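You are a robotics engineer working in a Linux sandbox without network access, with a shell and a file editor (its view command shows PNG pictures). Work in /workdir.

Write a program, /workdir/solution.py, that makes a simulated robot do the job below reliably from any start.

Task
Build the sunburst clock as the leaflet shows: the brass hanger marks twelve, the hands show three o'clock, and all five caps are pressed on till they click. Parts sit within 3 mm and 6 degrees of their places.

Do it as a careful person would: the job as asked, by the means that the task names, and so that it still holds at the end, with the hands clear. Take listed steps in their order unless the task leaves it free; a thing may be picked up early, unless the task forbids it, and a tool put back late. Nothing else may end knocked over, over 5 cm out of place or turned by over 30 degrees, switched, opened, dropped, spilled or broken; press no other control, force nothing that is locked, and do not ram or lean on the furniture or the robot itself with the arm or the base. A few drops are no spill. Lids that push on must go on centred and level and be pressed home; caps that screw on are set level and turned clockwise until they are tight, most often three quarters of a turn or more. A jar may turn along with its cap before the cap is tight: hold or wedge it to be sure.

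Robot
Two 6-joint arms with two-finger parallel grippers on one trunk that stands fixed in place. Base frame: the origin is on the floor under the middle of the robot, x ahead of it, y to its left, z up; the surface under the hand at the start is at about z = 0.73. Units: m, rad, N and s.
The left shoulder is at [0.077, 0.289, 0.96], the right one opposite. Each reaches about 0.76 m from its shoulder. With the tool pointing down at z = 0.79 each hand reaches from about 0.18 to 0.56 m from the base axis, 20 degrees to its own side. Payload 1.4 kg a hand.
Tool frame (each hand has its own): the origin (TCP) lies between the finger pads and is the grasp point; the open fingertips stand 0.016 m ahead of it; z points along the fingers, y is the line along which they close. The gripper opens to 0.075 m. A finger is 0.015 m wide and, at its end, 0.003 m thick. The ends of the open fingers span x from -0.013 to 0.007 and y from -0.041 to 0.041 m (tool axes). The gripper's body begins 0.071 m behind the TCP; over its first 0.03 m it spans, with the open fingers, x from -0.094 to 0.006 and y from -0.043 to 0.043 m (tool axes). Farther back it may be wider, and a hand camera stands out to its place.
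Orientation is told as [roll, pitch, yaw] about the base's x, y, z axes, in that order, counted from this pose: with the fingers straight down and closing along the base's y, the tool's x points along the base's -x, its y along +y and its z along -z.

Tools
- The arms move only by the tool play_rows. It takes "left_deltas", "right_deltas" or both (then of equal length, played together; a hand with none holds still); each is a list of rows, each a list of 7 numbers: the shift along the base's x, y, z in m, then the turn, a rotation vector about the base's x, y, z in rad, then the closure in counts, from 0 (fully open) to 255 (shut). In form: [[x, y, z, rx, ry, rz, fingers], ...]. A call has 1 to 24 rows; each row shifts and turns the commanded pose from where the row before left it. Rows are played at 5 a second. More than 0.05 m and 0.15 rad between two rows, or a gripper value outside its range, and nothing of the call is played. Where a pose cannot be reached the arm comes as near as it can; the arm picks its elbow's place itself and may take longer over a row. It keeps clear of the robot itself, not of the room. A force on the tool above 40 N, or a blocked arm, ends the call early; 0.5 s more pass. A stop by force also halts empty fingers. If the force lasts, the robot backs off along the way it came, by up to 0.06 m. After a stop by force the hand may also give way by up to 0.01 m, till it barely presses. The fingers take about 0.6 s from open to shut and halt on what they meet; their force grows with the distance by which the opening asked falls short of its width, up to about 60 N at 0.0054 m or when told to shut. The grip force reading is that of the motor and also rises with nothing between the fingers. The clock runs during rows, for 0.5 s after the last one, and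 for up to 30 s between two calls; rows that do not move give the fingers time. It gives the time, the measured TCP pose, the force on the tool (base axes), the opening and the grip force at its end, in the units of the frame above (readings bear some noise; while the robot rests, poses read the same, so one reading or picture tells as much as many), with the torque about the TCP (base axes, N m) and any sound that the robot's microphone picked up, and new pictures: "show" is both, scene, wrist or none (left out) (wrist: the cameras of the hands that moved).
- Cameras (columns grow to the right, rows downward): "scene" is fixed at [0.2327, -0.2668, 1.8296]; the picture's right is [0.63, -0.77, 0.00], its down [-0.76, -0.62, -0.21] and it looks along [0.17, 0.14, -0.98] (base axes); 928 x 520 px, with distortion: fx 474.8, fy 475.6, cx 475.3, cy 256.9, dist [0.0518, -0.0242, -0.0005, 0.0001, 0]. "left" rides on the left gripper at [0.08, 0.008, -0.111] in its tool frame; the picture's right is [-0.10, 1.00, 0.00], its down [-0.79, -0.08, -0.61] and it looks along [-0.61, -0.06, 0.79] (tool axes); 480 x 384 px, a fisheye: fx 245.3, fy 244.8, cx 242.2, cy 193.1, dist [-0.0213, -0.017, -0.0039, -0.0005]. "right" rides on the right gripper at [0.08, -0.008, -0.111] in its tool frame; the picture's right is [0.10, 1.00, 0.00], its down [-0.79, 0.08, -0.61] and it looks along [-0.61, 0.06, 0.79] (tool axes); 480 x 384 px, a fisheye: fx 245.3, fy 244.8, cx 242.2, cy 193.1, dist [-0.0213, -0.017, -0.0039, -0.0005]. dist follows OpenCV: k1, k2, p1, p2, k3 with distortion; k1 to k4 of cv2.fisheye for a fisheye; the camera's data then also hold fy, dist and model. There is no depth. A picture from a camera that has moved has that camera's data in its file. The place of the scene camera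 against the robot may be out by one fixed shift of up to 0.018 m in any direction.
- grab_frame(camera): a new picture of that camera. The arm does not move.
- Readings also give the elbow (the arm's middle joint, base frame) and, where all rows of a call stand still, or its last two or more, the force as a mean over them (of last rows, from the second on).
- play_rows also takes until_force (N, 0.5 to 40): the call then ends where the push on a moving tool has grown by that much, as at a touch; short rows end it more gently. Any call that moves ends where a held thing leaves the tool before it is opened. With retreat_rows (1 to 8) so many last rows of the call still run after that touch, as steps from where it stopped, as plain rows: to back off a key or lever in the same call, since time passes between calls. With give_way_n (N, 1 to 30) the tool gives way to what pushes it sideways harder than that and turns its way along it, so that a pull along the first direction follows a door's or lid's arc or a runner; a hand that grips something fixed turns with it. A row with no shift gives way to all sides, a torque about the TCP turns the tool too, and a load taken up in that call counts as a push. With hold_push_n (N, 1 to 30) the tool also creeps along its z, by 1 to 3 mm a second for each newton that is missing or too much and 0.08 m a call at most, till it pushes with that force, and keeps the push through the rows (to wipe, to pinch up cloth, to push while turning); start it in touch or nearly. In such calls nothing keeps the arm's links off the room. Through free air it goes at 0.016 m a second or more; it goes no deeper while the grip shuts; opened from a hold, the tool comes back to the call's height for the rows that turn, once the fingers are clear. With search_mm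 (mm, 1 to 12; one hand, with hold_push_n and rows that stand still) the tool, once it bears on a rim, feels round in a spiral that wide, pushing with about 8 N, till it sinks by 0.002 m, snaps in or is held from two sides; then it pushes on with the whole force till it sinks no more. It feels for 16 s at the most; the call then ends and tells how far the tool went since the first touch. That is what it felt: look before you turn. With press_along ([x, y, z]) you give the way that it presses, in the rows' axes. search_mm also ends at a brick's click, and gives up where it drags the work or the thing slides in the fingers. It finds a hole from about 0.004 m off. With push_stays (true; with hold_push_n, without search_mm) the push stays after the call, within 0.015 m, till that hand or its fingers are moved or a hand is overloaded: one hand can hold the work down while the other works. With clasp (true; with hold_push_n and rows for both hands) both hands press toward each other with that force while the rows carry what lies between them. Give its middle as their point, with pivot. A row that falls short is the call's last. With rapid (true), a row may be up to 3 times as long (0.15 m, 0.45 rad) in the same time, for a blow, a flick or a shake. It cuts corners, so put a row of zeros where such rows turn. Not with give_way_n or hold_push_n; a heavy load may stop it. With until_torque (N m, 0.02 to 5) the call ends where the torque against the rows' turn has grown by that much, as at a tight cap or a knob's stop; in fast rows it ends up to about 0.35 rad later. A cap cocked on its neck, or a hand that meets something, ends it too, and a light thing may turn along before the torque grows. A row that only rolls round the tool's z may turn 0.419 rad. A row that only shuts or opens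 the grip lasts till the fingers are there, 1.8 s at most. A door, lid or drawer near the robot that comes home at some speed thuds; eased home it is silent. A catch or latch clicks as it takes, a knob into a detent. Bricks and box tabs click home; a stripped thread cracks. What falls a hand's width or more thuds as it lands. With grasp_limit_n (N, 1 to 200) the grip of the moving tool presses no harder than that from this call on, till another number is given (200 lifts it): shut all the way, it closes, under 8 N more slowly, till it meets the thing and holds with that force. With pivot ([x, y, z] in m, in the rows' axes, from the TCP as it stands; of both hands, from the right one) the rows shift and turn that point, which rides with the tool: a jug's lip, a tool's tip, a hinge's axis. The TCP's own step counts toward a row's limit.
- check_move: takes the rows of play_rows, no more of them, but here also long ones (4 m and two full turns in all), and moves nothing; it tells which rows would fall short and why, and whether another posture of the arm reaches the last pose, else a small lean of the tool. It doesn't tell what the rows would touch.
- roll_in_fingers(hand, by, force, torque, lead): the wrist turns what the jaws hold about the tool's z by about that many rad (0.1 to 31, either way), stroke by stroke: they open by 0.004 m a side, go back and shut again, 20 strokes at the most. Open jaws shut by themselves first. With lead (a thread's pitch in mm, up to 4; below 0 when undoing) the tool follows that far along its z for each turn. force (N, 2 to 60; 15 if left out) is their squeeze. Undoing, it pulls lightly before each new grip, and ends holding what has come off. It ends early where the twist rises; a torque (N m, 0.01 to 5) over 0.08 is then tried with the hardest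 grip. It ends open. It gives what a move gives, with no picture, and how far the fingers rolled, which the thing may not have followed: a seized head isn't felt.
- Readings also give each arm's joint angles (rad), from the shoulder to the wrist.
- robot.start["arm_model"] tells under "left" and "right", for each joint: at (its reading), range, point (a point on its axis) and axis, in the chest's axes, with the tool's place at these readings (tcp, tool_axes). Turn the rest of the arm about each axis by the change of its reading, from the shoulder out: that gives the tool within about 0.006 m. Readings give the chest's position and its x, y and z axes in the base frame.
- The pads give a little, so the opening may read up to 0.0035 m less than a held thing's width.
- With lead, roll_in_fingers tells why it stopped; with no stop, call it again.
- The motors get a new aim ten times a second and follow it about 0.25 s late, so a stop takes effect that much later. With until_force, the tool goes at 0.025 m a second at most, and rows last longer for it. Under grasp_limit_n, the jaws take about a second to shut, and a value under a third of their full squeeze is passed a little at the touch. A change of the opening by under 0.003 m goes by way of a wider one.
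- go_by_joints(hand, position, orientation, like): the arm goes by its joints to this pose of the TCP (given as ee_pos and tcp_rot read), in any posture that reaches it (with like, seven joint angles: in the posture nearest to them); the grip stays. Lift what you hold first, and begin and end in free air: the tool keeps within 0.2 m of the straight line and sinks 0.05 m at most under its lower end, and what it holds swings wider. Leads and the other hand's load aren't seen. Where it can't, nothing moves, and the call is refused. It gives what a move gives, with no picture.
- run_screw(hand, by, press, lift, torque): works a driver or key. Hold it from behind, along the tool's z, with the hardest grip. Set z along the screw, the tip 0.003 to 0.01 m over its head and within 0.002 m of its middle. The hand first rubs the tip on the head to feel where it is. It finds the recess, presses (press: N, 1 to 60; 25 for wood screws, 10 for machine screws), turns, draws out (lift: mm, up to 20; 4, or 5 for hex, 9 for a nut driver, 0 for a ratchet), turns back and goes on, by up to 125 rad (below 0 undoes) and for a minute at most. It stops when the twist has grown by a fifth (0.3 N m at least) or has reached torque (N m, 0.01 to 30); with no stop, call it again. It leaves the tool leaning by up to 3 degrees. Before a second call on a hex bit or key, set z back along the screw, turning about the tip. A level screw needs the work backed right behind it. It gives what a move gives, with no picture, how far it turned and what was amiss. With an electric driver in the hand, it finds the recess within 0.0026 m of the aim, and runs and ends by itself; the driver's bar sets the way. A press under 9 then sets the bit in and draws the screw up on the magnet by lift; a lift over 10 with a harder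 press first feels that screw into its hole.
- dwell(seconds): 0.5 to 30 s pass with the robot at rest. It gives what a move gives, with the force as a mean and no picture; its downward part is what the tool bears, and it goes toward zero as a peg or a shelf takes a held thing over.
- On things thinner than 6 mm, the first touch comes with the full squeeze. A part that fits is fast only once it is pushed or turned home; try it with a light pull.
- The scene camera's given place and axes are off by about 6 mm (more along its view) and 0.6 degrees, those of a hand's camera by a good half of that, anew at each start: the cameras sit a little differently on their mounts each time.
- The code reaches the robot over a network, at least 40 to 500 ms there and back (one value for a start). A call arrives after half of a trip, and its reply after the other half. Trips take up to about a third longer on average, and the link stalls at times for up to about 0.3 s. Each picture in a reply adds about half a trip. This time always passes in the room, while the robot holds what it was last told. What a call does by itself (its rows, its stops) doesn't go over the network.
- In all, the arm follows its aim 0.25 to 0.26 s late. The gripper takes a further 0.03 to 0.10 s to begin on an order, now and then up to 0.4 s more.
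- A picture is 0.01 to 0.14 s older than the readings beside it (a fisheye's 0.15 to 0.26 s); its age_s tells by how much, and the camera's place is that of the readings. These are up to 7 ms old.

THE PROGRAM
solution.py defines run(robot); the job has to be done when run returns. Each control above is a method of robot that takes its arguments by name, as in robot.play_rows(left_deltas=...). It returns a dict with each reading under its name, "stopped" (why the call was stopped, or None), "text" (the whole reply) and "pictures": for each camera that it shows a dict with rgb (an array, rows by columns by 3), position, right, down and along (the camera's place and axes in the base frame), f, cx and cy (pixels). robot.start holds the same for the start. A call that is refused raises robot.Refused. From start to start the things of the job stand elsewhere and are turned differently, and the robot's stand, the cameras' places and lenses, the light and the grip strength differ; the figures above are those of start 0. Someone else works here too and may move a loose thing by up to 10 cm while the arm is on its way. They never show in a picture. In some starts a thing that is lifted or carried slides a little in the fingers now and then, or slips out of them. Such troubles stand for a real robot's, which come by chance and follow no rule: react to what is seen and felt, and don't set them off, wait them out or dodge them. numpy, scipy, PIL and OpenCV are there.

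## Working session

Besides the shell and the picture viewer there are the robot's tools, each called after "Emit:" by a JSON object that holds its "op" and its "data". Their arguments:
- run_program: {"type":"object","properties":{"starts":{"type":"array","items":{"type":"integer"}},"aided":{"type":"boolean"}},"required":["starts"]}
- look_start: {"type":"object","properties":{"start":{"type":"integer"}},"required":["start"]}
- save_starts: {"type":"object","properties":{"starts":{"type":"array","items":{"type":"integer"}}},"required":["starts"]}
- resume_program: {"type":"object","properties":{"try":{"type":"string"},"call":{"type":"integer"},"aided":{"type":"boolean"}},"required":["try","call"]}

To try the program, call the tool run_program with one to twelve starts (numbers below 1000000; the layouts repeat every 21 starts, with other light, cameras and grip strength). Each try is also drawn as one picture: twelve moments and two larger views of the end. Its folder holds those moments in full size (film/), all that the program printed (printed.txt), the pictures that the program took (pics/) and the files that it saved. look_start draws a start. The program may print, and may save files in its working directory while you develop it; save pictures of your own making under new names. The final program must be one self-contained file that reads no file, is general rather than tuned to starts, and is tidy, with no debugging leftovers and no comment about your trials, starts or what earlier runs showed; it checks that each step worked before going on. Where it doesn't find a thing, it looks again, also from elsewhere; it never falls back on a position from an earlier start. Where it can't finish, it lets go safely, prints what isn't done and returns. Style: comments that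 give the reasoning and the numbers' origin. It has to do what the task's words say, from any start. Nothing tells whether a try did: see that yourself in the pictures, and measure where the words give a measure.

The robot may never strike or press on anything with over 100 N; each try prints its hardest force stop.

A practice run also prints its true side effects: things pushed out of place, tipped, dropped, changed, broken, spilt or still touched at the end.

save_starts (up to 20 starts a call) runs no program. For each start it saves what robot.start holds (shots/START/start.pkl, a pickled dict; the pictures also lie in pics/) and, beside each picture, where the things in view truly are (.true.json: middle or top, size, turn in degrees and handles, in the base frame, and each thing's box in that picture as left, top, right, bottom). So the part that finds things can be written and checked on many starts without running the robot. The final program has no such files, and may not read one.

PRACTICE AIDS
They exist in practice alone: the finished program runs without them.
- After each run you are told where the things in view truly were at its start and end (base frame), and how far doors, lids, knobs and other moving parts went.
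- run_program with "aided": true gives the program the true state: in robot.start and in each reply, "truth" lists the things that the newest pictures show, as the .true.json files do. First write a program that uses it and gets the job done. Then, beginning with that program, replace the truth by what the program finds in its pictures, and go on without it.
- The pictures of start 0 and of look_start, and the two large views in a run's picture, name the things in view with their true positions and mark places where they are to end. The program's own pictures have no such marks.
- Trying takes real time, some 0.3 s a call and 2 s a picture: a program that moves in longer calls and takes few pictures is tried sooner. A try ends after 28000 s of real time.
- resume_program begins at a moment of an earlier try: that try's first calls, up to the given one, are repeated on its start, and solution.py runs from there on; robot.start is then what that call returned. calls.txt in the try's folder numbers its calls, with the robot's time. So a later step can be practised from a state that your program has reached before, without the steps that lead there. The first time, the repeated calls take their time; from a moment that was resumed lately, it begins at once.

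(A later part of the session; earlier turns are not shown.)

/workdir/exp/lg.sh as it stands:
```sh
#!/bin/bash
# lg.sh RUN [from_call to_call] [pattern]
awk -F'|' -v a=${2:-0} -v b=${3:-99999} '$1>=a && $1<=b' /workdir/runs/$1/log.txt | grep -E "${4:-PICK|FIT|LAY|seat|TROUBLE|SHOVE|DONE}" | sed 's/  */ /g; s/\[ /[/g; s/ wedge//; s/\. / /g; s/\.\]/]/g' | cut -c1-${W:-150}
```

Emit:
{"op": "run_program", "data": {"starts": [210,211,212,213,214,215,216,217,218,219,220,221], "aided": false}}

```text
start 210: the program ran to its end; ended at 1506 s after 885 calls; force stops 0; side effects: none; picture: runs/024_start210/film.png
truly, at the start (base frame, m): padauk clock wedge middle [0.675, 0.078, 0.737], turned 14.0 degrees; maple clock wedge middle [0.39, -0.619, 0.742], turned 107.0 degrees; walnut clock wedge middle [0.379, 0.06, 0.746], turned -52.0 degrees; padauk clock wedge middle [0.521, -0.587, 0.746], turned 26.0 degrees; maple clock wedge middle [0.478, 0.221, 0.744], turned 16.0 degrees; walnut clock wedge middle [0.377, -0.368, 0.746], turned 0.0 degrees; padauk clock wedge middle [0.278, -0.155, 0.737], turned 88.0 degrees; maple clock wedge middle [0.285, -0.524, 0.737], turned -78.0 degrees; walnut clock wedge middle [0.342, 0.242, 0.737], turned -166.0 degrees; padauk clock wedge middle [0.377, -0.452, 0.746], turned 180.0 degrees; maple clock wedge middle [0.51, 0.061, 0.746], turned 177.0 degrees; walnut clock wedge middle [0.483, -0.368, 0.746], turned 180.0 degrees; clock rosette middle [0.473, -0.478, 0.744], turned -33.0 degrees; short hour hand middle [0.565, -0.418, 0.75], turned -90.0 degrees; long minute hand middle [0.597, -0.518, 0.75], turned -90.0 degrees; brass clock cap middle [0.556, 0.142, 0.745], turned -172.0 degrees
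truly, at the end (base frame, m): padauk clock wedge middle [0.521, -0.191, 0.768], turned 0.0 degrees; maple clock wedge middle [0.412, -0.161, 0.768], turned 150.0 degrees; walnut clock wedge middle [0.434, -0.14, 0.768], turned 120.0 degrees; padauk clock wedge middle [0.462, -0.248, 0.768], turned -91.0 degrees; maple clock wedge middle [0.491, -0.141, 0.768], turned 60.0 degrees; walnut clock wedge middle [0.491, -0.24, 0.768], turned -61.0 degrees; padauk clock wedge middle [0.462, -0.132, 0.768], turned 90.0 degrees; maple clock wedge middle [0.512, -0.22, 0.768], turned -30.0 degrees; walnut clock wedge middle [0.512, -0.162, 0.768], turned 30.0 degrees; padauk clock wedge middle [0.404, -0.191, 0.768], turned 180.0 degrees; maple clock wedge middle [0.432, -0.241, 0.768], turned -121.0 degrees; walnut clock wedge middle [0.411, -0.219, 0.768], turned -150.0 degrees; clock rosette middle [0.462, -0.191, 0.78], turned -17.0 degrees; short hour hand middle [0.462, -0.204, 0.789], turned -90.0 degrees; long minute hand middle [0.484, -0.191, 0.798], turned 0.0 degrees; brass clock cap middle [0.463, -0.111, 0.781], turned 110.0 degrees
cpu 48

start 211: the program ran to its end; ended at 1939 s after 993 calls; force stops 5, the hardest at 55 N; side effects: none; picture: runs/024_start211/film.png
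truly, at the start (base frame, m): padauk clock wedge middle [0.3, -0.105, 0.74], turned 85.0 degrees; maple clock wedge middle [0.32, -0.53, 0.745], turned -171.0 degrees; walnut clock wedge middle [0.363, 0.021, 0.746], turned -88.0 degrees; padauk clock wedge middle [0.696, -0.496, 0.737], turned 27.0 degrees; maple clock wedge middle [0.528, 0.242, 0.742], turned 66.0 degrees; walnut clock wedge middle [0.377, -0.368, 0.746], turned 0.0 degrees; padauk clock wedge middle [0.415, 0.244, 0.742], turned -71.0 degrees; maple clock wedge middle [0.503, -0.599, 0.744], turned 35.0 degrees; walnut clock wedge middle [0.508, 0.036, 0.746], turned -57.0 degrees; padauk clock wedge middle [0.377, -0.452, 0.746], turned 180.0 degrees; maple clock wedge middle [0.692, 0.127, 0.737], turned -34.0 degrees; walnut clock wedge middle [0.661, -0.362, 0.737], turned -86.0 degrees; clock rosette middle [0.647, -0.279, 0.74], turned 2.0 degrees; short hour hand middle [0.565, -0.418, 0.75], turned -90.0 degrees; long minute hand middle [0.597, -0.518, 0.75], turned -90.0 degrees; brass clock cap middle [0.612, 0.201, 0.745], turned -155.0 degrees
truly, at the end (base frame, m): padauk clock wedge middle [0.378, -0.218, 0.768], turned 90.0 degrees; maple clock wedge middle [0.325, -0.242, 0.768], turned 149.0 degrees; walnut clock wedge middle [0.321, -0.302, 0.768], turned -155.0 degrees; padauk clock wedge middle [0.43, -0.279, 0.768], turned -5.0 degrees; maple clock wedge middle [0.34, -0.325, 0.768], turned -124.0 degrees; walnut clock wedge middle [0.349, -0.223, 0.768], turned 121.0 degrees; padauk clock wedge middle [0.369, -0.334, 0.768], turned -93.0 degrees; maple clock wedge middle [0.42, -0.308, 0.768], turned -33.0 degrees; walnut clock wedge middle [0.398, -0.328, 0.768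], turned -63.0 degrees; padauk clock wedge middle [0.314, -0.271, 0.768], turned 177.0 degrees; maple clock wedge middle [0.406, -0.228, 0.768], turned 60.0 degrees; walnut clock wedge middle [0.445, -0.392, 0.75], turned 24.0 degrees; clock rosette middle [0.648, -0.282, 0.735], turned 8.0 degrees; short hour hand middle [0.443, -0.502, 0.743], turned -79.0 degrees; long minute hand middle [0.494, -0.603, 0.75], turned -42.0 degrees; brass clock cap middle [0.548, 0.105, 0.745], turned -159.0 degrees
the right arm stopped: stopped in row 5 (right hand): the held thing left the tool; the co
the right arm stopped: stopped in row 13 (right hand): the force on the tool passed its li
the right arm stopped: stopped in row 8 (right hand): the held thing left the tool; the co
the right arm stopped: stopped in row 2 (right hand): the held thing left the tool; the co
the right arm didn't arrive
the fingers didn't get down beside the walnut wedge
the right arm didn't arrive
the fingers didn't get down beside the walnut wedge
the right arm didn't arrive
the right arm didn't arrive
the right arm didn't arrive
the right arm didn't arrive
the right arm didn't arrive
the right arm stopped: stopped in row 6 (right hand): the force on the tool passed its lim
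the right arm didn't arrive
the left arm didn't arrive
the left arm didn't arrive
the left arm didn't arrive
the right arm didn't arrive
the right arm didn't arrive
the fingers didn't get behind the walnut wedge
the left arm didn't arrive
the left arm didn't arrive
the left arm didn't arrive
the left arm didn't arrive
the fingers didn't get behind the walnut wedge
the right arm didn't arrive
the right arm stopped: stopped in row 20 (right hand): the force on the tool passed its li
the right arm stopped: stopped in row 8 (right hand): the force on the tool passed its lim
the right arm stopped: stopped in row 12 (right hand): the force on the tool passed its li
the right arm stopped: out of reach
cut off time
cpu 93

start 212: the program ran to its end; ended at 1500 s after 888 calls; force stops 0; side effects: none; picture: runs/024_start212/film.png
truly, at the start (base frame, m): padauk clock wedge middle [0.708, 0.157, 0.737], turned 130.0 degrees; maple clock wedge middle [0.3, -0.59, 0.741], turned -18.0 degrees; walnut clock wedge middle [0.628, 0.002, 0.746], turned -147.0 degrees; padauk clock wedge middle [0.489, -0.381, 0.746], turned -29.0 degrees; maple clock wedge middle [0.51, 0.231, 0.743], turned 136.0 degrees; walnut clock wedge middle [0.377, -0.368, 0.746], turned 0.0 degrees; padauk clock wedge middle [0.34, -0.007, 0.746], turned 97.0 degrees; maple clock wedge middle [0.667, -0.447, 0.737], turned -109.0 degrees; walnut clock wedge middle [0.384, 0.196, 0.746], turned 85.0 degrees; padauk clock wedge middle [0.318, -0.451, 0.745], turned -147.0 degrees; maple clock wedge middle [0.498, -0.017, 0.746], turned -9.0 degrees; walnut clock wedge middle [0.482, -0.595, 0.745], turned -171.0 degrees; clock rosette middle [0.656, -0.247, 0.735], turned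 -166.0 degrees; short hour hand middle [0.565, -0.418, 0.75], turned -90.0 degrees; long minute hand middle [0.597, -0.518, 0.75], turned -90.0 degrees; brass clock cap middle [0.423, 0.128, 0.745], turned 64.0 degrees
truly, at the end (base frame, m): padauk clock wedge middle [0.52, -0.19, 0.768], turned 0.0 degrees; maple clock wedge middle [0.513, -0.219, 0.768], turned -30.0 degrees; walnut clock wedge middle [0.513, -0.161, 0.768], turned 30.0 degrees; padauk clock wedge middle [0.462, -0.248, 0.768], turned -90.0 degrees; maple clock wedge middle [0.413, -0.162, 0.768], turned 150.0 degrees; walnut clock wedge middle [0.492, -0.24, 0.768], turned -61.0 degrees; padauk clock wedge middle [0.463, -0.133, 0.768], turned 90.0 degrees; maple clock wedge middle [0.433, -0.24, 0.768], turned -120.0 degrees; walnut clock wedge middle [0.413, -0.219, 0.768], turned -150.0 degrees; padauk clock wedge middle [0.404, -0.19, 0.768], turned 180.0 degrees; maple clock wedge middle [0.492, -0.14, 0.768], turned 60.0 degrees; walnut clock wedge middle [0.434, -0.14, 0.768], turned 120.0 degrees; clock rosette middle [0.463, -0.19, 0.78], turned -165.0 degrees; short hour hand middle [0.463, -0.204, 0.789], turned -90.0 degrees; long minute hand middle [0.485, -0.19, 0.798], turned 0.0 degrees; brass clock cap middle [0.463, -0.11, 0.781], turned 33.0 degrees
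the fingers missed the maple wedge
cpu 43

start 213: the program ran to its end; ended at 1377 s after 829 calls; force stops 0; side effects: none; picture: runs/024_start213/film.png
truly, at the start (base frame, m): padauk clock wedge middle [0.289, -0.23, 0.742], turned 25.0 degrees; maple clock wedge middle [0.277, -0.373, 0.737], turned 87.0 degrees; walnut clock wedge middle [0.305, -0.015, 0.743], turned -21.0 degrees; padauk clock wedge middle [0.501, -0.416, 0.746], turned -87.0 degrees; maple clock wedge middle [0.544, 0.092, 0.746], turned -63.0 degrees; walnut clock wedge middle [0.394, -0.65, 0.737], turned -153.0 degrees; padauk clock wedge middle [0.286, 0.096, 0.737], turned 96.0 degrees; maple clock wedge middle [0.483, -0.536, 0.746], turned 180.0 degrees; walnut clock wedge middle [0.451, 0.089, 0.746], turned -73.0 degrees; padauk clock wedge middle [0.381, -0.397, 0.746], turned -116.0 degrees; maple clock wedge middle [0.433, 0.227, 0.741], turned -180.0 degrees; walnut clock wedge middle [0.53, -0.615, 0.737], turned -16.0 degrees; clock rosette middle [0.655, -0.302, 0.735], turned -68.0 degrees; short hour hand middle [0.565, -0.418, 0.75], turned -90.0 degrees; long minute hand middle [0.597, -0.518, 0.75], turned -90.0 degrees; brass clock cap middle [0.407, -0.039, 0.745], turned 124.0 degrees
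truly, at the end (base frame, m): padauk clock wedge middle [0.405, -0.19, 0.768], turned -180.0 degrees; maple clock wedge middle [0.434, -0.24, 0.768], turned -120.0 degrees; walnut clock wedge middle [0.412, -0.219, 0.768], turned -150.0 degrees; padauk clock wedge middle [0.463, -0.132, 0.768], turned 90.0 degrees; maple clock wedge middle [0.514, -0.219, 0.768], turned -31.0 degrees; walnut clock wedge middle [0.434, -0.14, 0.768], turned 120.0 degrees; padauk clock wedge middle [0.521, -0.19, 0.768], turned 0.0 degrees; maple clock wedge middle [0.413, -0.161, 0.768], turned 150.0 degrees; walnut clock wedge middle [0.492, -0.24, 0.768], turned -60.0 degrees; padauk clock wedge middle [0.463, -0.248, 0.768], turned -90.0 degrees; maple clock wedge middle [0.492, -0.14, 0.768], turned 60.0 degrees; walnut clock wedge middle [0.513, -0.161, 0.768], turned 30.0 degrees; clock rosette middle [0.463, -0.19, 0.78], turned -68.0 degrees; short hour hand middle [0.463, -0.203, 0.789], turned -90.0 degrees; long minute hand middle [0.485, -0.19, 0.798], turned 0.0 degrees; brass clock cap middle [0.383, -0.19, 0.781], turned 109.0 degrees
cpu 36

start 214: the program ran to its end; ended at 2355 s after 1323 calls; force stops 0; side effects: none; picture: runs/024_start214/film.png
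truly, at the start (base frame, m): padauk clock wedge middle [0.648, 0.117, 0.742], turned 146.0 degrees; maple clock wedge middle [0.409, -0.458, 0.746], turned -125.0 degrees; walnut clock wedge middle [0.667, -0.033, 0.737], turned 89.0 degrees; padauk clock wedge middle [0.676, -0.478, 0.737], turned -49.0 degrees; maple clock wedge middle [0.464, -0.014, 0.746], turned -15.0 degrees; walnut clock wedge middle [0.273, -0.527, 0.737], turned 59.0 degrees; padauk clock wedge middle [0.317, 0.068, 0.746], turned 17.0 degrees; maple clock wedge middle [0.267, -0.358, 0.737], turned -79.0 degrees; walnut clock wedge middle [0.297, 0.208, 0.74], turned -64.0 degrees; padauk clock wedge middle [0.415, -0.627, 0.742], turned 69.0 degrees; maple clock wedge middle [0.483, 0.072, 0.746], turned 0.0 degrees; walnut clock wedge middle [0.483, -0.368, 0.746], turned 180.0 degrees; clock rosette middle [0.65, -0.145, 0.735], turned -172.0 degrees; short hour hand middle [0.565, -0.418, 0.75], turned -90.0 degrees; long minute hand middle [0.597, -0.518, 0.75], turned -90.0 degrees; brass clock cap middle [0.379, 0.223, 0.736], turned 131.0 degrees
truly, at the end (base frame, m): padauk clock wedge middle [0.405, -0.191, 0.768], turned -180.0 degrees; maple clock wedge middle [0.513, -0.219, 0.768], turned -30.0 degrees; walnut clock wedge middle [0.514, -0.161, 0.768], turned 30.0 degrees; padauk clock wedge middle [0.522, -0.19, 0.768], turned 0.0 degrees; maple clock wedge middle [0.492, -0.139, 0.768], turned 60.0 degrees; walnut clock wedge middle [0.434, -0.14, 0.768], turned 118.0 degrees; padauk clock wedge middle [0.462, -0.132, 0.768], turned 88.0 degrees; maple clock wedge middle [0.434, -0.24, 0.768], turned -120.0 degrees; walnut clock wedge middle [0.492, -0.24,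 0.768], turned -60.0 degrees; padauk clock wedge middle [0.463, -0.248, 0.768], turned -90.0 degrees; maple clock wedge middle [0.413, -0.162, 0.768], turned 149.0 degrees; walnut clock wedge middle [0.413, -0.219, 0.768], turned -150.0 degrees; clock rosette middle [0.463, -0.19, 0.78], turned 159.0 degrees; short hour hand middle [0.463, -0.203, 0.789], turned -90.0 degrees; long minute hand middle [0.486, -0.19, 0.798], turned 0.0 degrees; brass clock cap middle [0.463, -0.27, 0.781], turned -78.0 degrees
the right arm stopped: stopped in row 8 (right hand): the held thing left the tool; the co
the maple wedge was left behind
the right arm stopped: stopped in row 24 (right hand): the held thing left the tool; the c
no loose minute hand is to be seen
no loose minute hand is to be seen
no loose minute hand is to be seen
no loose minute hand is to be seen
no loose minute hand is to be seen
no loose minute hand is to be seen
no loose minute hand is to be seen
cut off time
cpu 109

start 215: the program ran to its end; ended at 2161 s after 1141 calls; force stops 0; side effects: none; picture: runs/024_start215/film.png
truly, at the start (base frame, m): padauk clock wedge middle [0.277, 0.124, 0.737], turned 61.0 degrees; maple clock wedge middle [0.354, -0.522, 0.746], turned 53.0 degrees; walnut clock wedge middle [0.368, 0.303, 0.737], turned -124.0 degrees; padauk clock wedge middle [0.489, -0.623, 0.742], turned 87.0 degrees; maple clock wedge middle [0.687, 0.112, 0.737], turned -177.0 degrees; walnut clock wedge middle [0.335, -0.407, 0.746], turned -10.0 degrees; padauk clock wedge middle [0.465, -0.004, 0.746], turned 180.0 degrees; maple clock wedge middle [0.683, -0.564, 0.737], turned 83.0 degrees; walnut clock wedge middle [0.51, 0.218, 0.745], turned 102.0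 degrees; padauk clock wedge middle [0.381, -0.629, 0.737], turned 7.0 degrees; maple clock wedge middle [0.414, 0.089, 0.746], turned -24.0 degrees; walnut clock wedge middle [0.475, -0.409, 0.746], turned 98.0 degrees; clock rosette middle [0.297, -0.274, 0.735], turned 7.0 degrees; short hour hand middle [0.565, -0.418, 0.75], turned -90.0 degrees; long minute hand middle [0.597, -0.518, 0.75], turned -90.0 degrees; brass clock cap middle [0.543, 0.054, 0.745], turned -31.0 degrees
truly, at the end (base frame, m): padauk clock wedge middle [0.463, -0.132, 0.768], turned 90.0 degrees; maple clock wedge middle [0.413, -0.161, 0.768], turned 151.0 degrees; walnut clock wedge middle [0.514, -0.162, 0.768], turned 31.0 degrees; padauk clock wedge middle [0.522, -0.191, 0.768], turned 1.0 degrees; maple clock wedge middle [0.493, -0.14, 0.768], turned 60.0 degrees; walnut clock wedge middle [0.493, -0.24, 0.768], turned -60.0 degrees; padauk clock wedge middle [0.406, -0.19, 0.768], turned -179.0 degrees; maple clock wedge middle [0.514, -0.219, 0.768], turned -30.0 degrees; walnut clock wedge middle [0.414, -0.219, 0.768], turned -149.0 degrees; padauk clock wedge middle [0.463, -0.248, 0.768], turned -89.0 degrees; maple clock wedge middle [0.434, -0.241, 0.768], turned -119.0 degrees; walnut clock wedge middle [0.434, -0.14, 0.768], turned 121.0 degrees; clock rosette middle [0.463, -0.19, 0.78], turned -23.0 degrees; short hour hand middle [0.464, -0.203, 0.789], turned -90.0 degrees; long minute hand middle [0.486, -0.19, 0.798], turned 0.0 degrees; brass clock cap middle [0.464, -0.27, 0.781], turned -15.0 degrees
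the fingers didn't get down beside the padauk wedge
the right arm stopped: stopped in row 5 (right hand): the held thing left the tool; the co
the cap is out of reach
cpu 59

start 216: the program ran to its end; ended at 1834 s after 950 calls; force stops 0; side effects: none; picture: runs/024_start216/film.png
truly, at the start (base frame, m): padauk clock wedge middle [0.483, -0.012, 0.746], turned 180.0 degrees; maple clock wedge middle [0.357, -0.552, 0.746], turned 102.0 degrees; walnut clock wedge middle [0.293, -0.16, 0.737], turned 124.0 degrees; padauk clock wedge middle [0.668, -0.556, 0.737], turned -106.0 degrees; maple clock wedge middle [0.652, 0.124, 0.74], turned -98.0 degrees; walnut clock wedge middle [0.297, -0.448, 0.742], turned -151.0 degrees; padauk clock wedge middle [0.377, 0.072, 0.746], turned 180.0 degrees; maple clock wedge middle [0.466, -0.472, 0.746], turned -115.0 degrees; walnut clock wedge middle [0.377, 0.156, 0.746], turned 0.0 degrees; padauk clock wedge middle [0.429, -0.657, 0.737], turned -159.0 degrees; maple clock wedge middle [0.522, 0.122, 0.746], turned 135.0 degrees; walnut clock wedge middle [0.483, -0.368, 0.746], turned 180.0 degrees; clock rosette middle [0.674, -0.194, 0.735], turned 18.0 degrees; short hour hand middle [0.565, -0.418, 0.75], turned -90.0 degrees; long minute hand middle [0.597, -0.518, 0.75], turned -90.0 degrees; brass clock cap middle [0.332, 0.237, 0.736], turned 21.0 degrees
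truly, at the end (base frame, m): padauk clock wedge middle [0.462, -0.248, 0.768], turned -90.0 degrees; maple clock wedge middle [0.413, -0.161, 0.768], turned 150.0 degrees; walnut clock wedge middle [0.492, -0.24, 0.768], turned -60.0 degrees; padauk clock wedge middle [0.521, -0.19, 0.768], turned 0.0 degrees; maple clock wedge middle [0.514, -0.219, 0.768], turned -30.0 degrees; walnut clock wedge middle [0.413, -0.219, 0.768], turned -150.0 degrees; padauk clock wedge middle [0.405, -0.19, 0.768], turned -180.0 degrees; maple clock wedge middle [0.434, -0.24, 0.768], turned -120.0 degrees; walnut clock wedge middle [0.513, -0.161, 0.768], turned 30.0 degrees; padauk clock wedge middle [0.463, -0.132, 0.768], turned 90.0 degrees; maple clock wedge middle [0.491, -0.14, 0.768], turned 60.0 degrees; walnut clock wedge middle [0.434, -0.14, 0.768], turned 120.0 degrees; clock rosette middle [0.463, -0.19, 0.78], turned 2.0 degrees; short hour hand middle [0.463, -0.203, 0.789], turned -90.0 degrees; long minute hand middle [0.485, -0.19, 0.798], turned 0.0 degrees; brass clock cap middle [0.383, -0.19, 0.781], turned 21.0 degrees
the right arm stopped: stopped in row 9 (right hand): the held thing left the tool; the co
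cpu 51

start 217: the program ran to its end; ended at 1612 s after 870 calls; force stops 0; side effects: none; picture: runs/024_start217/film.png
truly, at the start (base frame, m): padauk clock wedge middle [0.48, 0.277, 0.737], turned -105.0 degrees; maple clock wedge middle [0.377, -0.536, 0.746], turned 0.0 degrees; walnut clock wedge middle [0.329, -0.02, 0.747], turned -151.0 degrees; padauk clock wedge middle [0.483, -0.452, 0.746], turned 0.0 degrees; maple clock wedge middle [0.661, 0.089, 0.74], turned -123.0 degrees; walnut clock wedge middle [0.307, -0.454, 0.743], turned -176.0 degrees; padauk clock wedge middle [0.377, 0.072, 0.746], turned 180.0 degrees; maple clock wedge middle [0.393, -0.636, 0.737], turned 100.0 degrees; walnut clock wedge middle [0.439, 0.152, 0.746], turned -23.0 degrees; padauk clock wedge middle [0.51, -0.625, 0.74], turned 36.0 degrees; maple clock wedge middle [0.49, 0.016, 0.746], turned 23.0 degrees; walnut clock wedge middle [0.442, -0.362, 0.746], turned -102.0 degrees; clock rosette middle [0.632, -0.397, 0.742], turned -45.0 degrees; short hour hand middle [0.565, -0.418, 0.75], turned -90.0 degrees; long minute hand middle [0.597, -0.518, 0.75], turned -90.0 degrees; brass clock cap middle [0.574, 0.236, 0.736], turned 85.0 degrees
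truly, at the end (base frame, m): padauk clock wedge middle [0.463, -0.132, 0.768], turned 90.0 degrees; maple clock wedge middle [0.513, -0.22, 0.768], turned -30.0 degrees; walnut clock wedge middle [0.492, -0.24, 0.768], turned -60.0 degrees; padauk clock wedge middle [0.463, -0.248, 0.768], turned -90.0 degrees; maple clock wedge middle [0.492, -0.139, 0.768], turned 60.0 degrees; walnut clock wedge middle [0.434, -0.14, 0.768], turned 120.0 degrees; padauk clock wedge middle [0.405, -0.191, 0.768], turned 180.0 degrees; maple clock wedge middle [0.413, -0.161, 0.768], turned 149.0 degrees; walnut clock wedge middle [0.513, -0.161, 0.768], turned 30.0 degrees; padauk clock wedge middle [0.521, -0.19, 0.768], turned 0.0 degrees; maple clock wedge middle [0.434, -0.24, 0.768], turned -120.0 degrees; walnut clock wedge middle [0.413, -0.219, 0.768], turned -150.0 degrees; clock rosette middle [0.463, -0.191, 0.78], turned 30.0 degrees; short hour hand middle [0.463, -0.203, 0.789], turned -90.0 degrees; long minute hand middle [0.485, -0.19, 0.798], turned 0.0 degrees; brass clock cap middle [0.543, -0.19, 0.781], turned 81.0 degrees
cpu 44

start 218: the program ran to its end; ended at 2426 s after 1352 calls; force stops 0; side effects: none; picture: runs/024_start218/film.png
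truly, at the start (base frame, m): padauk clock wedge middle [0.679, 0.151, 0.737], turned -65.0 degrees; maple clock wedge middle [0.331, -0.573, 0.746], turned 98.0 degrees; walnut clock wedge middle [0.274, -0.086, 0.737], turned -74.0 degrees; padauk clock wedge middle [0.418, -0.487, 0.746], turned 79.0 degrees; maple clock wedge middle [0.649, 0.037, 0.742], turned -133.0 degrees; walnut clock wedge middle [0.294, -0.468, 0.742], turned -36.0 degrees; padauk clock wedge middle [0.377, 0.072, 0.746], turned 180.0 degrees; maple clock wedge middle [0.499, -0.62, 0.737], turned 1.0 degrees; walnut clock wedge middle [0.336, 0.236, 0.742], turned -65.0 degrees; padauk clock wedge middle [0.263, -0.356, 0.737], turned -62.0 degrees; maple clock wedge middle [0.488, 0.014, 0.746], turned -57.0 degrees; walnut clock wedge middle [0.483, -0.368, 0.746], turned 180.0 degrees; clock rosette middle [0.67, -0.583, 0.735], turned -39.0 degrees; short hour hand middle [0.565, -0.418, 0.75], turned -90.0 degrees; long minute hand middle [0.597, -0.518, 0.75], turned -90.0 degrees; brass clock cap middle [0.303, 0.037, 0.736], turned -93.0 degrees
truly, at the end (base frame, m): padauk clock wedge middle [0.522, -0.19, 0.768], turned 0.0 degrees; maple clock wedge middle [0.413, -0.162, 0.768], turned 150.0 degrees; walnut clock wedge middle [0.435, -0.14, 0.768], turned 120.0 degrees; padauk clock wedge middle [0.463, -0.132, 0.768], turned 90.0 degrees; maple clock wedge middle [0.492, -0.139, 0.768], turned 60.0 degrees; walnut clock wedge middle [0.492, -0.24, 0.768], turned -60.0 degrees; padauk clock wedge middle [0.405, -0.19, 0.768], turned -179.0 degrees; maple clock wedge middle [0.514, -0.219, 0.768], turned -30.0 degrees; walnut clock wedge middle [0.514, -0.161,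 0.768], turned 30.0 degrees; padauk clock wedge middle [0.463, -0.249, 0.768], turned -90.0 degrees; maple clock wedge middle [0.434, -0.241, 0.768], turned -119.0 degrees; walnut clock wedge middle [0.413, -0.219, 0.768], turned -149.0 degrees; clock rosette middle [0.464, -0.191, 0.78], turned -56.0 degrees; short hour hand middle [0.463, -0.203, 0.789], turned -91.0 degrees; long minute hand middle [0.486, -0.191, 0.798], turned -1.0 degrees; brass clock cap middle [0.464, -0.27, 0.781], turned -93.0 degrees
the padauk wedge was left behind
the right arm stopped: stopped in row 14 (right hand): the held thing left the tool; the c
the right arm stopped: stopped in row 6 (right hand): the held thing left the tool; the co
the right arm stopped: stopped in row 9 (right hand): the held thing left the tool; the co
the left arm stopped: stopped in row 20 (left hand): the held thing left the tool; the com
the left arm stopped: out of reach
the left arm stopped: out of reach
the left arm stopped: out of reach
the left arm stopped: out of reach
the left arm stopped: out of reach
the left arm stopped: out of reach
the fingers missed the cap
Not done: cap on the arbor
cpu 129

start 219: the program ran to its end; ended at 1666 s after 1000 calls; force stops 0; side effects: none; picture: runs/024_start219/film.png
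truly, at the start (base frame, m): padauk clock wedge middle [0.483, -0.012, 0.746], turned 180.0 degrees; maple clock wedge middle [0.35, -0.521, 0.746], turned 126.0 degrees; walnut clock wedge middle [0.377, -0.012, 0.746], turned 0.0 degrees; padauk clock wedge middle [0.333, -0.4, 0.746], turned 46.0 degrees; maple clock wedge middle [0.517, 0.15, 0.746], turned 38.0 degrees; walnut clock wedge middle [0.322, -0.645, 0.737], turned 80.0 degrees; padauk clock wedge middle [0.377, 0.072, 0.746], turned 180.0 degrees; maple clock wedge middle [0.468, -0.479, 0.746], turned 177.0 degrees; walnut clock wedge middle [0.337, 0.159, 0.746], turned -113.0 degrees; padauk clock wedge middle [0.498, -0.609, 0.741], turned 172.0 degrees; maple clock wedge middle [0.272, -0.133, 0.737], turned 64.0 degrees; walnut clock wedge middle [0.483, -0.368, 0.746], turned 180.0 degrees; clock rosette middle [0.659, -0.193, 0.735], turned 143.0 degrees; short hour hand middle [0.565, -0.418, 0.75], turned -90.0 degrees; long minute hand middle [0.597, -0.518, 0.75], turned -90.0 degrees; brass clock cap middle [0.664, -0.078, 0.736], turned -76.0 degrees
truly, at the end (base frame, m): padauk clock wedge middle [0.463, -0.132, 0.768], turned 90.0 degrees; maple clock wedge middle [0.412, -0.161, 0.768], turned 150.0 degrees; walnut clock wedge middle [0.492, -0.241, 0.768], turned -61.0 degrees; padauk clock wedge middle [0.404, -0.19, 0.768], turned -180.0 degrees; maple clock wedge middle [0.513, -0.219, 0.768], turned -30.0 degrees; walnut clock wedge middle [0.433, -0.14, 0.768], turned 120.0 degrees; padauk clock wedge middle [0.462, -0.249, 0.768], turned -90.0 degrees; maple clock wedge middle [0.434, -0.24, 0.768], turned -121.0 degrees; walnut clock wedge middle [0.513, -0.161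, 0.768], turned 31.0 degrees; padauk clock wedge middle [0.52, -0.19, 0.768], turned 1.0 degrees; maple clock wedge middle [0.492, -0.14, 0.768], turned 60.0 degrees; walnut clock wedge middle [0.413, -0.219, 0.768], turned -150.0 degrees; clock rosette middle [0.462, -0.19, 0.78], turned 150.0 degrees; short hour hand middle [0.463, -0.203, 0.789], turned -90.0 degrees; long minute hand middle [0.485, -0.19, 0.798], turned 0.0 degrees; brass clock cap middle [0.463, -0.11, 0.781], turned -28.0 degrees
the right arm stopped: stopped in row 5 (right hand): the held thing left the tool; the co
the fingers missed the padauk wedge
the right arm stopped: stopped in row 1 (right hand): the held thing left the tool; the co
the right arm stopped: stopped in row 2 (right hand): the held thing left the tool; the co
the fingers didn't get down beside the maple wedge
cpu 50

start 220: the program ran to its end; ended at 1857 s after 924 calls; force stops 1, the hardest at 40 N; side effects: none; picture: runs/024_start220/film.png
truly, at the start (base frame, m): padauk clock wedge middle [0.679, 0.027, 0.737], turned -58.0 degrees; maple clock wedge middle [0.379, -0.747, 0.737], turned -18.0 degrees; walnut clock wedge middle [0.328, -0.105, 0.746], turned 103.0 degrees; padauk clock wedge middle [0.483, -0.552, 0.746], turned 0.0 degrees; maple clock wedge middle [0.483, 0.056, 0.746], turned 180.0 degrees; walnut clock wedge middle [0.281, -0.37, 0.737], turned 84.0 degrees; padauk clock wedge middle [0.316, -0.017, 0.744], turned 178.0 degrees; maple clock wedge middle [0.349, -0.646, 0.746], turned -160.0 degrees; walnut clock wedge middle [0.408, 0.19, 0.737], turned 167.0 degrees; padauk clock wedge middle [0.377, -0.552, 0.746], turned 180.0 degrees; maple clock wedge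 middle [0.51, -0.054, 0.746], turned 164.0 degrees; walnut clock wedge middle [0.483, -0.468, 0.746], turned 180.0 degrees; clock rosette middle [0.594, -0.139, 0.744], turned -4.0 degrees; short hour hand middle [0.565, -0.518, 0.75], turned -90.0 degrees; long minute hand middle [0.597, -0.618, 0.75], turned -90.0 degrees; brass clock cap middle [0.659, -0.094, 0.736], turned 159.0 degrees
truly, at the end (base frame, m): padauk clock wedge middle [0.462, -0.349, 0.768], turned -89.0 degrees; maple clock wedge middle [0.513, -0.32, 0.768], turned -29.0 degrees; walnut clock wedge middle [0.491, -0.341, 0.768], turned -59.0 degrees; padauk clock wedge middle [0.521, -0.29, 0.768], turned 0.0 degrees; maple clock wedge middle [0.491, -0.24, 0.768], turned 60.0 degrees; walnut clock wedge middle [0.434, -0.24, 0.768], turned 120.0 degrees; padauk clock wedge middle [0.463, -0.232, 0.768], turned 90.0 degrees; maple clock wedge middle [0.434, -0.34, 0.768], turned -120.0 degrees; walnut clock wedge middle [0.513, -0.262, 0.768], turned 30.0 degrees; padauk clock wedge middle [0.405, -0.29, 0.768], turned -180.0 degrees; maple clock wedge middle [0.413, -0.261, 0.768], turned 149.0 degrees; walnut clock wedge middle [0.413, -0.318, 0.768], turned -150.0 degrees; clock rosette middle [0.463, -0.29, 0.78], turned 0.0 degrees; short hour hand middle [0.462, -0.303, 0.789], turned -92.0 degrees; long minute hand middle [0.485, -0.29, 0.798], turned 0.0 degrees; brass clock cap middle [0.463, -0.29, 0.81], turned -139.0 degrees
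the right arm stopped: stopped in row 10 (right hand): the force on the tool passed its li
the right arm stopped: stopped in row 5 (right hand): the held thing left the tool; the co
cpu 59

start 221: the program ran to its end; ended at 1479 s after 893 calls; force stops 0; side effects: none; picture: runs/024_start221/film.png
truly, at the start (base frame, m): padauk clock wedge middle [0.526, 0.007, 0.746], turned 50.0 degrees; maple clock wedge middle [0.35, -0.609, 0.741], turned 156.0 degrees; walnut clock wedge middle [0.655, -0.059, 0.742], turned -178.0 degrees; padauk clock wedge middle [0.664, -0.212, 0.737], turned -97.0 degrees; maple clock wedge middle [0.464, 0.225, 0.744], turned -88.0 degrees; walnut clock wedge middle [0.28, -0.268, 0.737], turned 96.0 degrees; padauk clock wedge middle [0.316, 0.152, 0.744], turned 136.0 degrees; maple clock wedge middle [0.287, -0.434, 0.737], turned -106.0 degrees; walnut clock wedge middle [0.285, -0.013, 0.737], turned 100.0 degrees; padauk clock wedge middle [0.397, -0.467, 0.746], turned -85.0 degrees; maple clock wedge middle [0.664, 0.156, 0.737], turned 86.0 degrees; walnut clock wedge middle [0.483, -0.368, 0.746], turned 180.0 degrees; clock rosette middle [0.656, -0.383, 0.735], turned 160.0 degrees; short hour hand middle [0.565, -0.418, 0.75], turned -90.0 degrees; long minute hand middle [0.597, -0.518, 0.75], turned -90.0 degrees; brass clock cap middle [0.375, 0.239, 0.736], turned 130.0 degrees
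truly, at the end (base frame, m): padauk clock wedge middle [0.463, -0.133, 0.768], turned 90.0 degrees; maple clock wedge middle [0.413, -0.161, 0.768], turned 151.0 degrees; walnut clock wedge middle [0.513, -0.161, 0.768], turned 30.0 degrees; padauk clock wedge middle [0.521, -0.19, 0.768], turned 0.0 degrees; maple clock wedge middle [0.492, -0.139, 0.768], turned 60.0 degrees; walnut clock wedge middle [0.492, -0.241, 0.768], turned -60.0 degrees; padauk clock wedge middle [0.404, -0.191, 0.768], turned -180.0 degrees; maple clock wedge middle [0.434, -0.241, 0.768], turned -120.0 degrees; walnut clock wedge middle [0.434, -0.14, 0.768], turned 120.0 degrees; padauk clock wedge middle [0.462, -0.248, 0.768], turned -90.0 degrees; maple clock wedge middle [0.514, -0.219, 0.768], turned -31.0 degrees; walnut clock wedge middle [0.413, -0.219, 0.768], turned -150.0 degrees; clock rosette middle [0.463, -0.19, 0.78], turned 131.0 degrees; short hour hand middle [0.463, -0.204, 0.789], turned -90.0 degrees; long minute hand middle [0.485, -0.19, 0.798], turned 0.0 degrees; brass clock cap middle [0.463, -0.11, 0.781], turned 85.0 degrees
cpu 42
```

```bash
cd /workdir; W=170 exp/lg.sh 024_start211 | sed -n '18,75p'
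```

```text
197|379 TROUBLE the right arm stopped: stopped in row 13 (right hand): the force on the tool passed its limit at 40 N (the readings are from after the stop); the commande
201|383 SHOVE padauk [728.8 -494.4 732.4] right risk inf gain -1.12 [-10.7 22.6 0 ] 6.0 lean 55.0 8.97
206|398 SHOVE padauk [715.2 -488.7 733.4] right risk inf gain 5.48 [-41 36.7 0 ] 6.0 lean 55.0 5.29
217|423 SHOVE padauk [670.6 -454.6 734.9] right risk 7.07 gain -1.31 [11.3 -45.9 -46.3] 11.0 lean 50.0 2.31
227|449 SHOVE padauk [685.5 -492.5 735.5] right risk 6.71 gain 3.35 [-9.5 33.7 0 ] 11.0 lean 45.0 2.24
236|468 SHOVE padauk [687.5 -463.1 735.2] right risk 6.03 gain 1.34 [-10.6 33.4 0 ] 11.0 lean 45.0 1.89
246|488 PICK padauk [688.8 -435.2 735.1] right cost 9.9 risk 5.9 lean 45.0 turn 0.0 z 1.5 w 34.0 48.0
256|507 LAY padauk [380 -440 739] cost 3.03 onward 1.31 spare 21.01
262|519 PICK padauk [379.4 -440.9 745.5] right cost 1.31 risk 0.86 direct fine lean 22.0 turn 0.0 z 5.0 w 43.0 57.0
271|532 FIT padauk at 12 0.57
282|552 DONE padauk at 12 [0.8 0.1 -0.3 0.5 0.1 0.4]
282|552 PICK maple [313.1 -527.2 743.8] right cost 0.63 risk 0.3 direct fine lean 4.0 turn 0.0 z 8.0 w 43.0 57.0
291|568 FIT maple at 7 0.44
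320|621 DONE maple at 7 [0 0 0 0 0 0]
320|621 PICK maple [533.2 253.6 740.8] left cost 4.89 risk 0.19 lean 7.0 turn 0.0 z 1.5 w 46.0 60.0
332|642 LAY maple [420 20 739] cost 3.44 onward 1.56 spare 17.19
340|658 PICK maple [421.3 19.2 745.5] right cost 2.29 risk 1.29 direct fine lean 11.0 turn 0.0 z 8.0 w 43.0 57.0
354|687 FIT maple at 4 0.45
375|725 DONE maple at 4 [0 0 0 0 0 0]
375|725 PICK maple [512.4 -591.5 745 ] right cost 5.71 risk 1.71 lean 45.0 turn 10.0 z 1.5 w 45.4 59.4
385|742 LAY maple [380 -440 739] cost 3.49 onward 1.95 spare 21.01
391|754 PICK maple [379.4 -440.6 745.5] right cost 1.8 risk 0.75 direct fine lean 11.0 turn 0.0 z 6.7 w 43.0 57.0
404|777 FIT maple at 1 1.15
429|820 DONE maple at 1 [0 0 0 0 0 0]
429|820 PICK maple [701.1 125.1 737 ] left cost 6.45 risk 1.75 lean 45.0 turn -10.0 z 1.5 w 45.4 59.4
441|845 LAY maple [420 20 739] cost 4.65 onward 2.76 spare 17.19
447|858 PICK maple [419.4 21.6 745.5] right cost 3.49 risk 1.72 direct fine lean 11.0 turn 0.0 z 6.7 w 43.0 57.0
459|881 FIT maple at 10 1.54
484|926 DONE maple at 10 [0 0 0 0 0 0]
484|926 PICK walnut [387.3 -364 745.5] right cost 0.75 risk 0.34 direct fine lean 0.0 turn 0.0 z 8.0 w 43.0 57.0
493|941 FIT walnut at 8 0.69
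527|1002 DONE walnut at 8 [0 0 0 0 0 0]
527|1002 PICK walnut [365.3 15.3 745.7] right cost 0.82 risk 0.49 direct fine lean 7.0 turn 0.0 z 8.0 w 43.0 57.0
536|1015 FIT walnut at 5 0.49
563|1065 DONE walnut at 5 [0 0 0 0 0 0]
563|1065 PICK walnut [515.1 31.7 745.7] left cost 5.06 risk 0.36 lean 15.0 turn 0.0 z 1.5 w 43.0 57.0
574|1084 LAY walnut [380 20 739] cost 2.7 onward 1.39 spare 22.92
582|1099 PICK walnut [379.1 20.5 745.5] right cost 2.09 risk 0.51 direct fine lean 0.0 turn 0.0 z 8.0 w 43.0 57.0
594|1121 FIT walnut at 2 0.86
628|1183 DONE walnut at 2 [0 0 0 0 0 0]
628|1183 SHOVE walnut [664.5 -368.7 736 ] right risk 11.09 gain 7.12 [32.4 12.7 33.7] 6.0 lean 35.0 1.25
637|1203 SHOVE walnut [688.5 -365 735 ] right risk 8.75 gain 6.51 [-6.2 -7.8 34 ] 11.0 lean 40.0 1.27
649|1230 SHOVE walnut [666.3 -385.6 734.7] right risk 7.24 gain 4.82 [-1.3 -14.9 0 ] 11.0 lean 35.0 1.03
660|1255 PICK walnut [670.5 -397.6 735.2] right cost 6.32 risk 2.32 lean 45.0 turn -10.0 z 1.5 w 45.4 59.4
663|1262 SHOVE walnut [675.3 -402.5 733.2] right risk 9.88 gain 8.0 [-14.3 -4.6 0 ] 11.0 lean 45.0 1.61
672|1282 PICK walnut [661.9 -403.2 735.5] right cost 5.72 risk 1.72 lean 45.0 turn -10.0 z 1.5 w 45.4 59.4
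682|1300 LAY walnut [380 -420 739] cost 4.79 onward 3.33 spare 26.74
683|1303 TROUBLE the right arm stopped: stopped in row 8 (right hand): the held thing left the tool; the commanded pose is now the measured one
687|1307 PICK walnut [614.3 -431.4 744.3] right cost 5.29 risk 1.29 lean 40.0 turn -10.0 z 1.5 w 45.4 59.4
697|1323 LAY walnut [380 -420 739] cost 4.72 onward 3.36 spare 26.74
703|1335 PICK walnut [375.8 -419.5 745.5] right cost 3.27 risk 0.72 direct fine lean 11.0 turn 0.0 z 6.7 w 43.0 57.0
714|1352 FIT walnut at 11 2.61
745|1407 TROUBLE the right arm stopped: stopped in row 2 (right hand): the held thing left the tool; the commanded pose is now the measured one
747|1410 LAY walnut [380 -380 739] cost 1.73 onward 0.29 spare 26.74
755|1424 PICK walnut [378.8 -465.7 745.3] right cost 3.18 risk 0.72 direct fine lean 11.0 turn 0.0 z 6.7 w 43.0 57.0
766|1443 FIT walnut at 11 2.86
775|1465 LAY walnut [380 -380 739] cost 4.91 onward 3.43 spare 26.74
776|1471 TROUBLE the right arm didn't arrive
```

```bash
cd /workdir; W=170 exp/lg.sh 024_start214 | tail -32; echo; W=170 exp/lg.sh 024_start218 | tail -50
```

```text
704|1195 PICK cap [570.9 167.5 744.9] left cost 4.98 risk 0.28 lean 7.0 turn -90.0 z 1.5 w 13.0 27.0
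717|1215 LAY cap [400 20 739] cost 1.88 onward 1.02 spare 66.85
726|1234 PICK cap [399.3 21.2 744.9] right cost 1.64 risk 0.53 direct fine lean 7.0 turn 30.0 z 3.2 w 13.0 27.0
739|1258 FIT cap at 9 0.45
770|1304 DONE cap at 9 [0 0 0 0 0 45]
770|1304 PICK cap [563.8 107.3 744.9] left cost 5.07 risk 0.37 lean 22.0 turn 15.0 z 1.5 w 13.0 27.0
781|1322 LAY cap [400 0 739] cost 2.08 onward 10.0 spare 62.52
787|1333 PICK cap [399.1 -0.2 744.9] right cost 1.94 risk 0.47 direct fine lean 7.0 turn -30.0 z 3.2 w 13.0 27.0
801|1358 FIT cap at 12 0.87
821|1392 DONE cap at 12 [0 0 0 -0 -0 -120]
821|1392 SHOVE rosette [649.2 -140.9 732.5] right risk inf gain 12.19 [0 -30 0] 11.0 lean 30.0 0.9
831|1408 PICK rosette [652.5 -163.3 734.1] right cost 7.27 risk 3.27 lean 45.0 turn -60.0 z 1.5 w 49.0 56.0
835|1417 PICK rosette [651.6 -161.9 732.9] right cost 7.26 risk 3.26 lean 28.0 turn 0.0 z 1.5 w 49.0 63.0
838|1423 SHOVE rosette [652.2 -164.2 732.8] right risk inf gain 10.95 [0 -30 0] 11.0 lean 30.0 0.87
847|1443 PICK rosette [655.2 -184.9 733.7] right cost 7.33 risk 3.33 lean 45.0 turn -60.0 z 1.5 w 49.0 56.0
851|1452 PICK rosette [654.4 -182.1 733.1] right cost 5.83 risk 1.83 lean 28.0 turn -15.0 z 1.5 w 49.0 63.0
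861|1468 LAY rosette [480 -380 739] cost 1.88 onward 0.78 spare 40.11
867|1480 PICK rosette [478.4 -380 743.1] right cost 0.72 risk 0.36 direct fine lean 0.0 turn 45.0 z 3.2 w 49.0 63.0
877|1495 FIT rosette on the arbor 0.44
914|1557 DONE rosette on the arbor [-0.1 -0.5 -0.3 0.6 0.1 -30 ]
914|1557 PICK hour hand [562.6 -405.3 749.8] right cost 1.92 risk 1.53 direct fine lean 15.0 turn -15.0 z 3.0 w 22.84 36.84
924|1580 FIT hour hand on the arbor 0.4
937|1601 DONE hour hand on the arbor [-0.3 0.3 -0.2 -0.4 0.5 0.3]
937|1601 PICK minute hand [594.8 -497.1 749.8] right cost 4.41 risk 4.11 direct fine lean 28.0 turn -30.0 z 3.0 w 22.59 36.59
947|1621 FIT minute hand on the arbor 0.53
1020|1768 TROUBLE no loose minute hand is to be seen
1071|1867 TROUBLE no loose minute hand is to be seen
1120|1963 TROUBLE no loose minute hand is to be seen
1169|2059 TROUBLE no loose minute hand is to be seen
1220|2155 TROUBLE no loose minute hand is to be seen
1273|2258 TROUBLE no loose minute hand is to be seen
1323|2354 TROUBLE no loose minute hand is to be seen

937|1596 SHOVE rosette [668.7 -585 733.6] right risk inf gain 13.51 [-20 -0 0] 11.0 lean 50.0 2.58
947|1617 PICK rosette [651.3 -584.4 733.8] right cost 5.37 risk 1.37 lean 45.0 turn 30.0 z 1.5 w 49.0 63.0
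951|1625 PICK rosette [651.8 -588.1 732.7] right cost 8.31 risk 4.31 lean 40.0 turn 30.0 z 1.5 w 49.0 63.0
959|1637 LAY rosette [400 -500 739] cost 1.73 onward 0.72 spare 49.66
965|1649 PICK rosette [398.4 -498.3 743.1] right cost 0.66 risk 0.3 direct fine lean 0.0 turn 75.0 z 3.2 w 49.0 63.0
977|1671 FIT rosette on the arbor 0.51
996|1705 DONE rosette on the arbor [0 0.4 -0.1 0.1 -1 -15 ]
996|1705 PICK hour hand [564.2 -407.9 749.5] right cost 1.94 risk 1.55 direct fine lean 15.0 turn -15.0 z 3.0 w 22.84 36.84
1006|1723 FIT hour hand on the arbor 0.39
1067|1825 DONE hour hand on the arbor [-0.4 -0.1 -0.4 -0.7 1.2 -0.2]
1067|1825 PICK minute hand [595.6 -500.6 749.3] right cost 4.37 risk 4.07 direct fine lean 28.0 turn -30.0 z 3.0 w 22.59 36.59
1078|1848 FIT minute hand on the arbor 0.53
1116|1912 DONE minute hand on the arbor [1.5 0 -1.6 0.2 -0.9 -1.1]
1116|1912 SHOVE cap [330.8 -176.8 744.8] left risk inf gain 13.56 [0 -30 0] 11.0 lean 25.0 0.72
1139|1969 PICK cap [333.6 -203.5 751 ] left cost 5.15 risk 1.15 lean 34.0 turn -75.0 z 1.5 w 13.0 27.0
1163|2025 PICK cap [330.4 -205.2 751.8] right cost 7.35 risk 3.35 lean 17.96 turn 45.0 z 1.44 w 13.0 27.0
1166|2031 PICK cap [333.6 -202 751.8] left cost 7.27 risk 2.57 lean 45.0 turn 75.0 z 1.5 w 13.0 20.0
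1170|2043 TROUBLE the left arm stopped: out of reach
1175|2048 PICK cap [333.6 -202 751.8] left cost 7.3 risk 3.3 lean 45.0 turn -90.0 z 1.5 w 13.0 20.0
1176|2050 TROUBLE the left arm stopped: out of reach
1181|2055 PICK cap [333.6 -202 751.8] left cost 7.52 risk 3.52 lean 45.0 turn 60.0 z 1.5 w 13.0 20.0
1182|2057 TROUBLE the left arm stopped: out of reach
1186|2061 PICK cap [333.6 -202 751.8] left cost 8.62 risk 4.62 lean 45.86 turn -60.0 z 1.48 w 13.0 27.0
1198|2088 PICK cap [333.2 -204.5 755.6] right cost 1.0 risk 0.63 direct fine lean 7.0 turn -15.0 z 3.2 w 13.0 27.0
1200|2092 PICK cap [331.1 -204 752.5] left cost 7.04 risk 2.34 lean 40.0 turn -45.0 z 1.5 w 13.0 27.0
1216|2129 PICK cap [333.3 -203.8 755.5] right cost 1.48 risk 1.11 direct fine lean 0.0 turn -90.0 z 3.2 w 13.0 20.0
1219|2136 PICK lying cap [338.1 -209.1 757.4] left cost 8.48 risk 3.78 fine lean 26.0 turn 0.0 z 1.5 w 13.0 27.0
1225|2155 SHOVE lying cap [349.7 -211 757.4] left risk inf gain 14.72 [-24.8 -16.8 0 ] 11.0 lean 50.0 2.01
1230|2169 PICK lying cap [346.9 -206.5 763.4] left cost 12.61 risk 4.61 lean 34.0 turn -70.0 z 1.5 w 13.05 20.05
1234|2178 SHOVE lying cap [343.2 -205.1 757.3] right risk 6.64 gain 4.3 [-24.2 -17.8 0 ] 11.0 lean 0.0 0.16
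1242|2199 PICK lying cap [339.5 -207.8 757.3] right cost 9.16 risk 1.16 lean 22.0 turn 0.0 z 1.5 w 13.0 27.0
1245|2206 PICK lying cap [329.6 -200.8 750.9] left cost 10.28 risk 1.58 lean 34.0 turn 20.0 z 1.5 w 14.84 28.84
1249|2219 TROUBLE the left arm stopped: out of reach
1253|2222 PICK lying cap [329.6 -200.8 750.9] left cost 10.19 risk 2.19 lean 45.86 turn 0.0 z 1.48 w 13.0 27.0
1254|2225 TROUBLE the left arm stopped: out of reach
1258|2228 PICK lying cap [329.6 -200.8 750.9] left cost 10.67 risk 2.67 lean 45.0 turn 20.0 z 1.5 w 14.84 28.84
1259|2231 TROUBLE the left arm stopped: out of reach
1263|2234 PICK lying cap [329.6 -200.8 750.9] left cost 11.01 risk 3.01 lean 29.6 turn 0.0 z 1.46 w 13.0 27.0
1266|2239 SHOVE lying cap [326.8 -192.1 746 ] right risk 10.05 gain 6.66 [4.6 -109.9 0 ] 11.0 lean 0.0 0.16
1278|2266 PICK cap [333.3 -204.3 755.6] right cost 1.75 risk 1.38 direct fine lean 0.0 turn 60.0 z 3.2 w 13.0 20.0
1282|2274 PICK lying cap [342.5 -207.6 757.4] right cost 9.72 risk 1.72 lean 22.0 turn 20.0 z 1.5 w 14.84 28.84
1286|2283 PICK lying cap [328.6 -202.4 750.3] left cost 10.26 risk 1.56 lean 45.0 turn -20.0 z 1.5 w 14.84 28.84
1305|2328 PICK cap [333.2 -201.9 749.5] right cost 4.78 risk 4.42 direct fine lean 15.0 turn -45.0 z 3.2 w 13.0 27.0
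1313|2342 TROUBLE the fingers missed the cap
1316|2344 PICK cap [330.3 -200.2 748.5] right cost 6.55 risk 2.55 lean 27.73 turn -90.0 z 1.45 w 13.0 27.0
1319|2349 PICK upturned cap [336 -203.7 753.4] left cost 7.17 risk 2.47 fine lean 45.0 turn -45.0 z 1.5 w 13.0 27.0
1326|2368 PICK upturned cap [343.9 -192.8 762.8] left cost 7.53 risk 3.53 fine lean 45.0 turn -75.0 z 1.5 w 13.0 20.0
1329|2374 PICK upturned cap [356.8 -206.9 773 ] left cost 5.1 risk 1.1 fine lean 45.0 turn 15.0 z 1.5 w 13.0 27.0
1342|2403 SHOVE cap [345.9 -206.2 744.9] right risk inf gain 13.51 [-90 0 0] 6.0 lean 0.0 0.56
1346|2412 SHOVE lying cap [348.2 -210.8 757.1] right risk inf gain 13.42 [-67.7 -17.8 0 ] 6.0 lean 0.0 0.23
```

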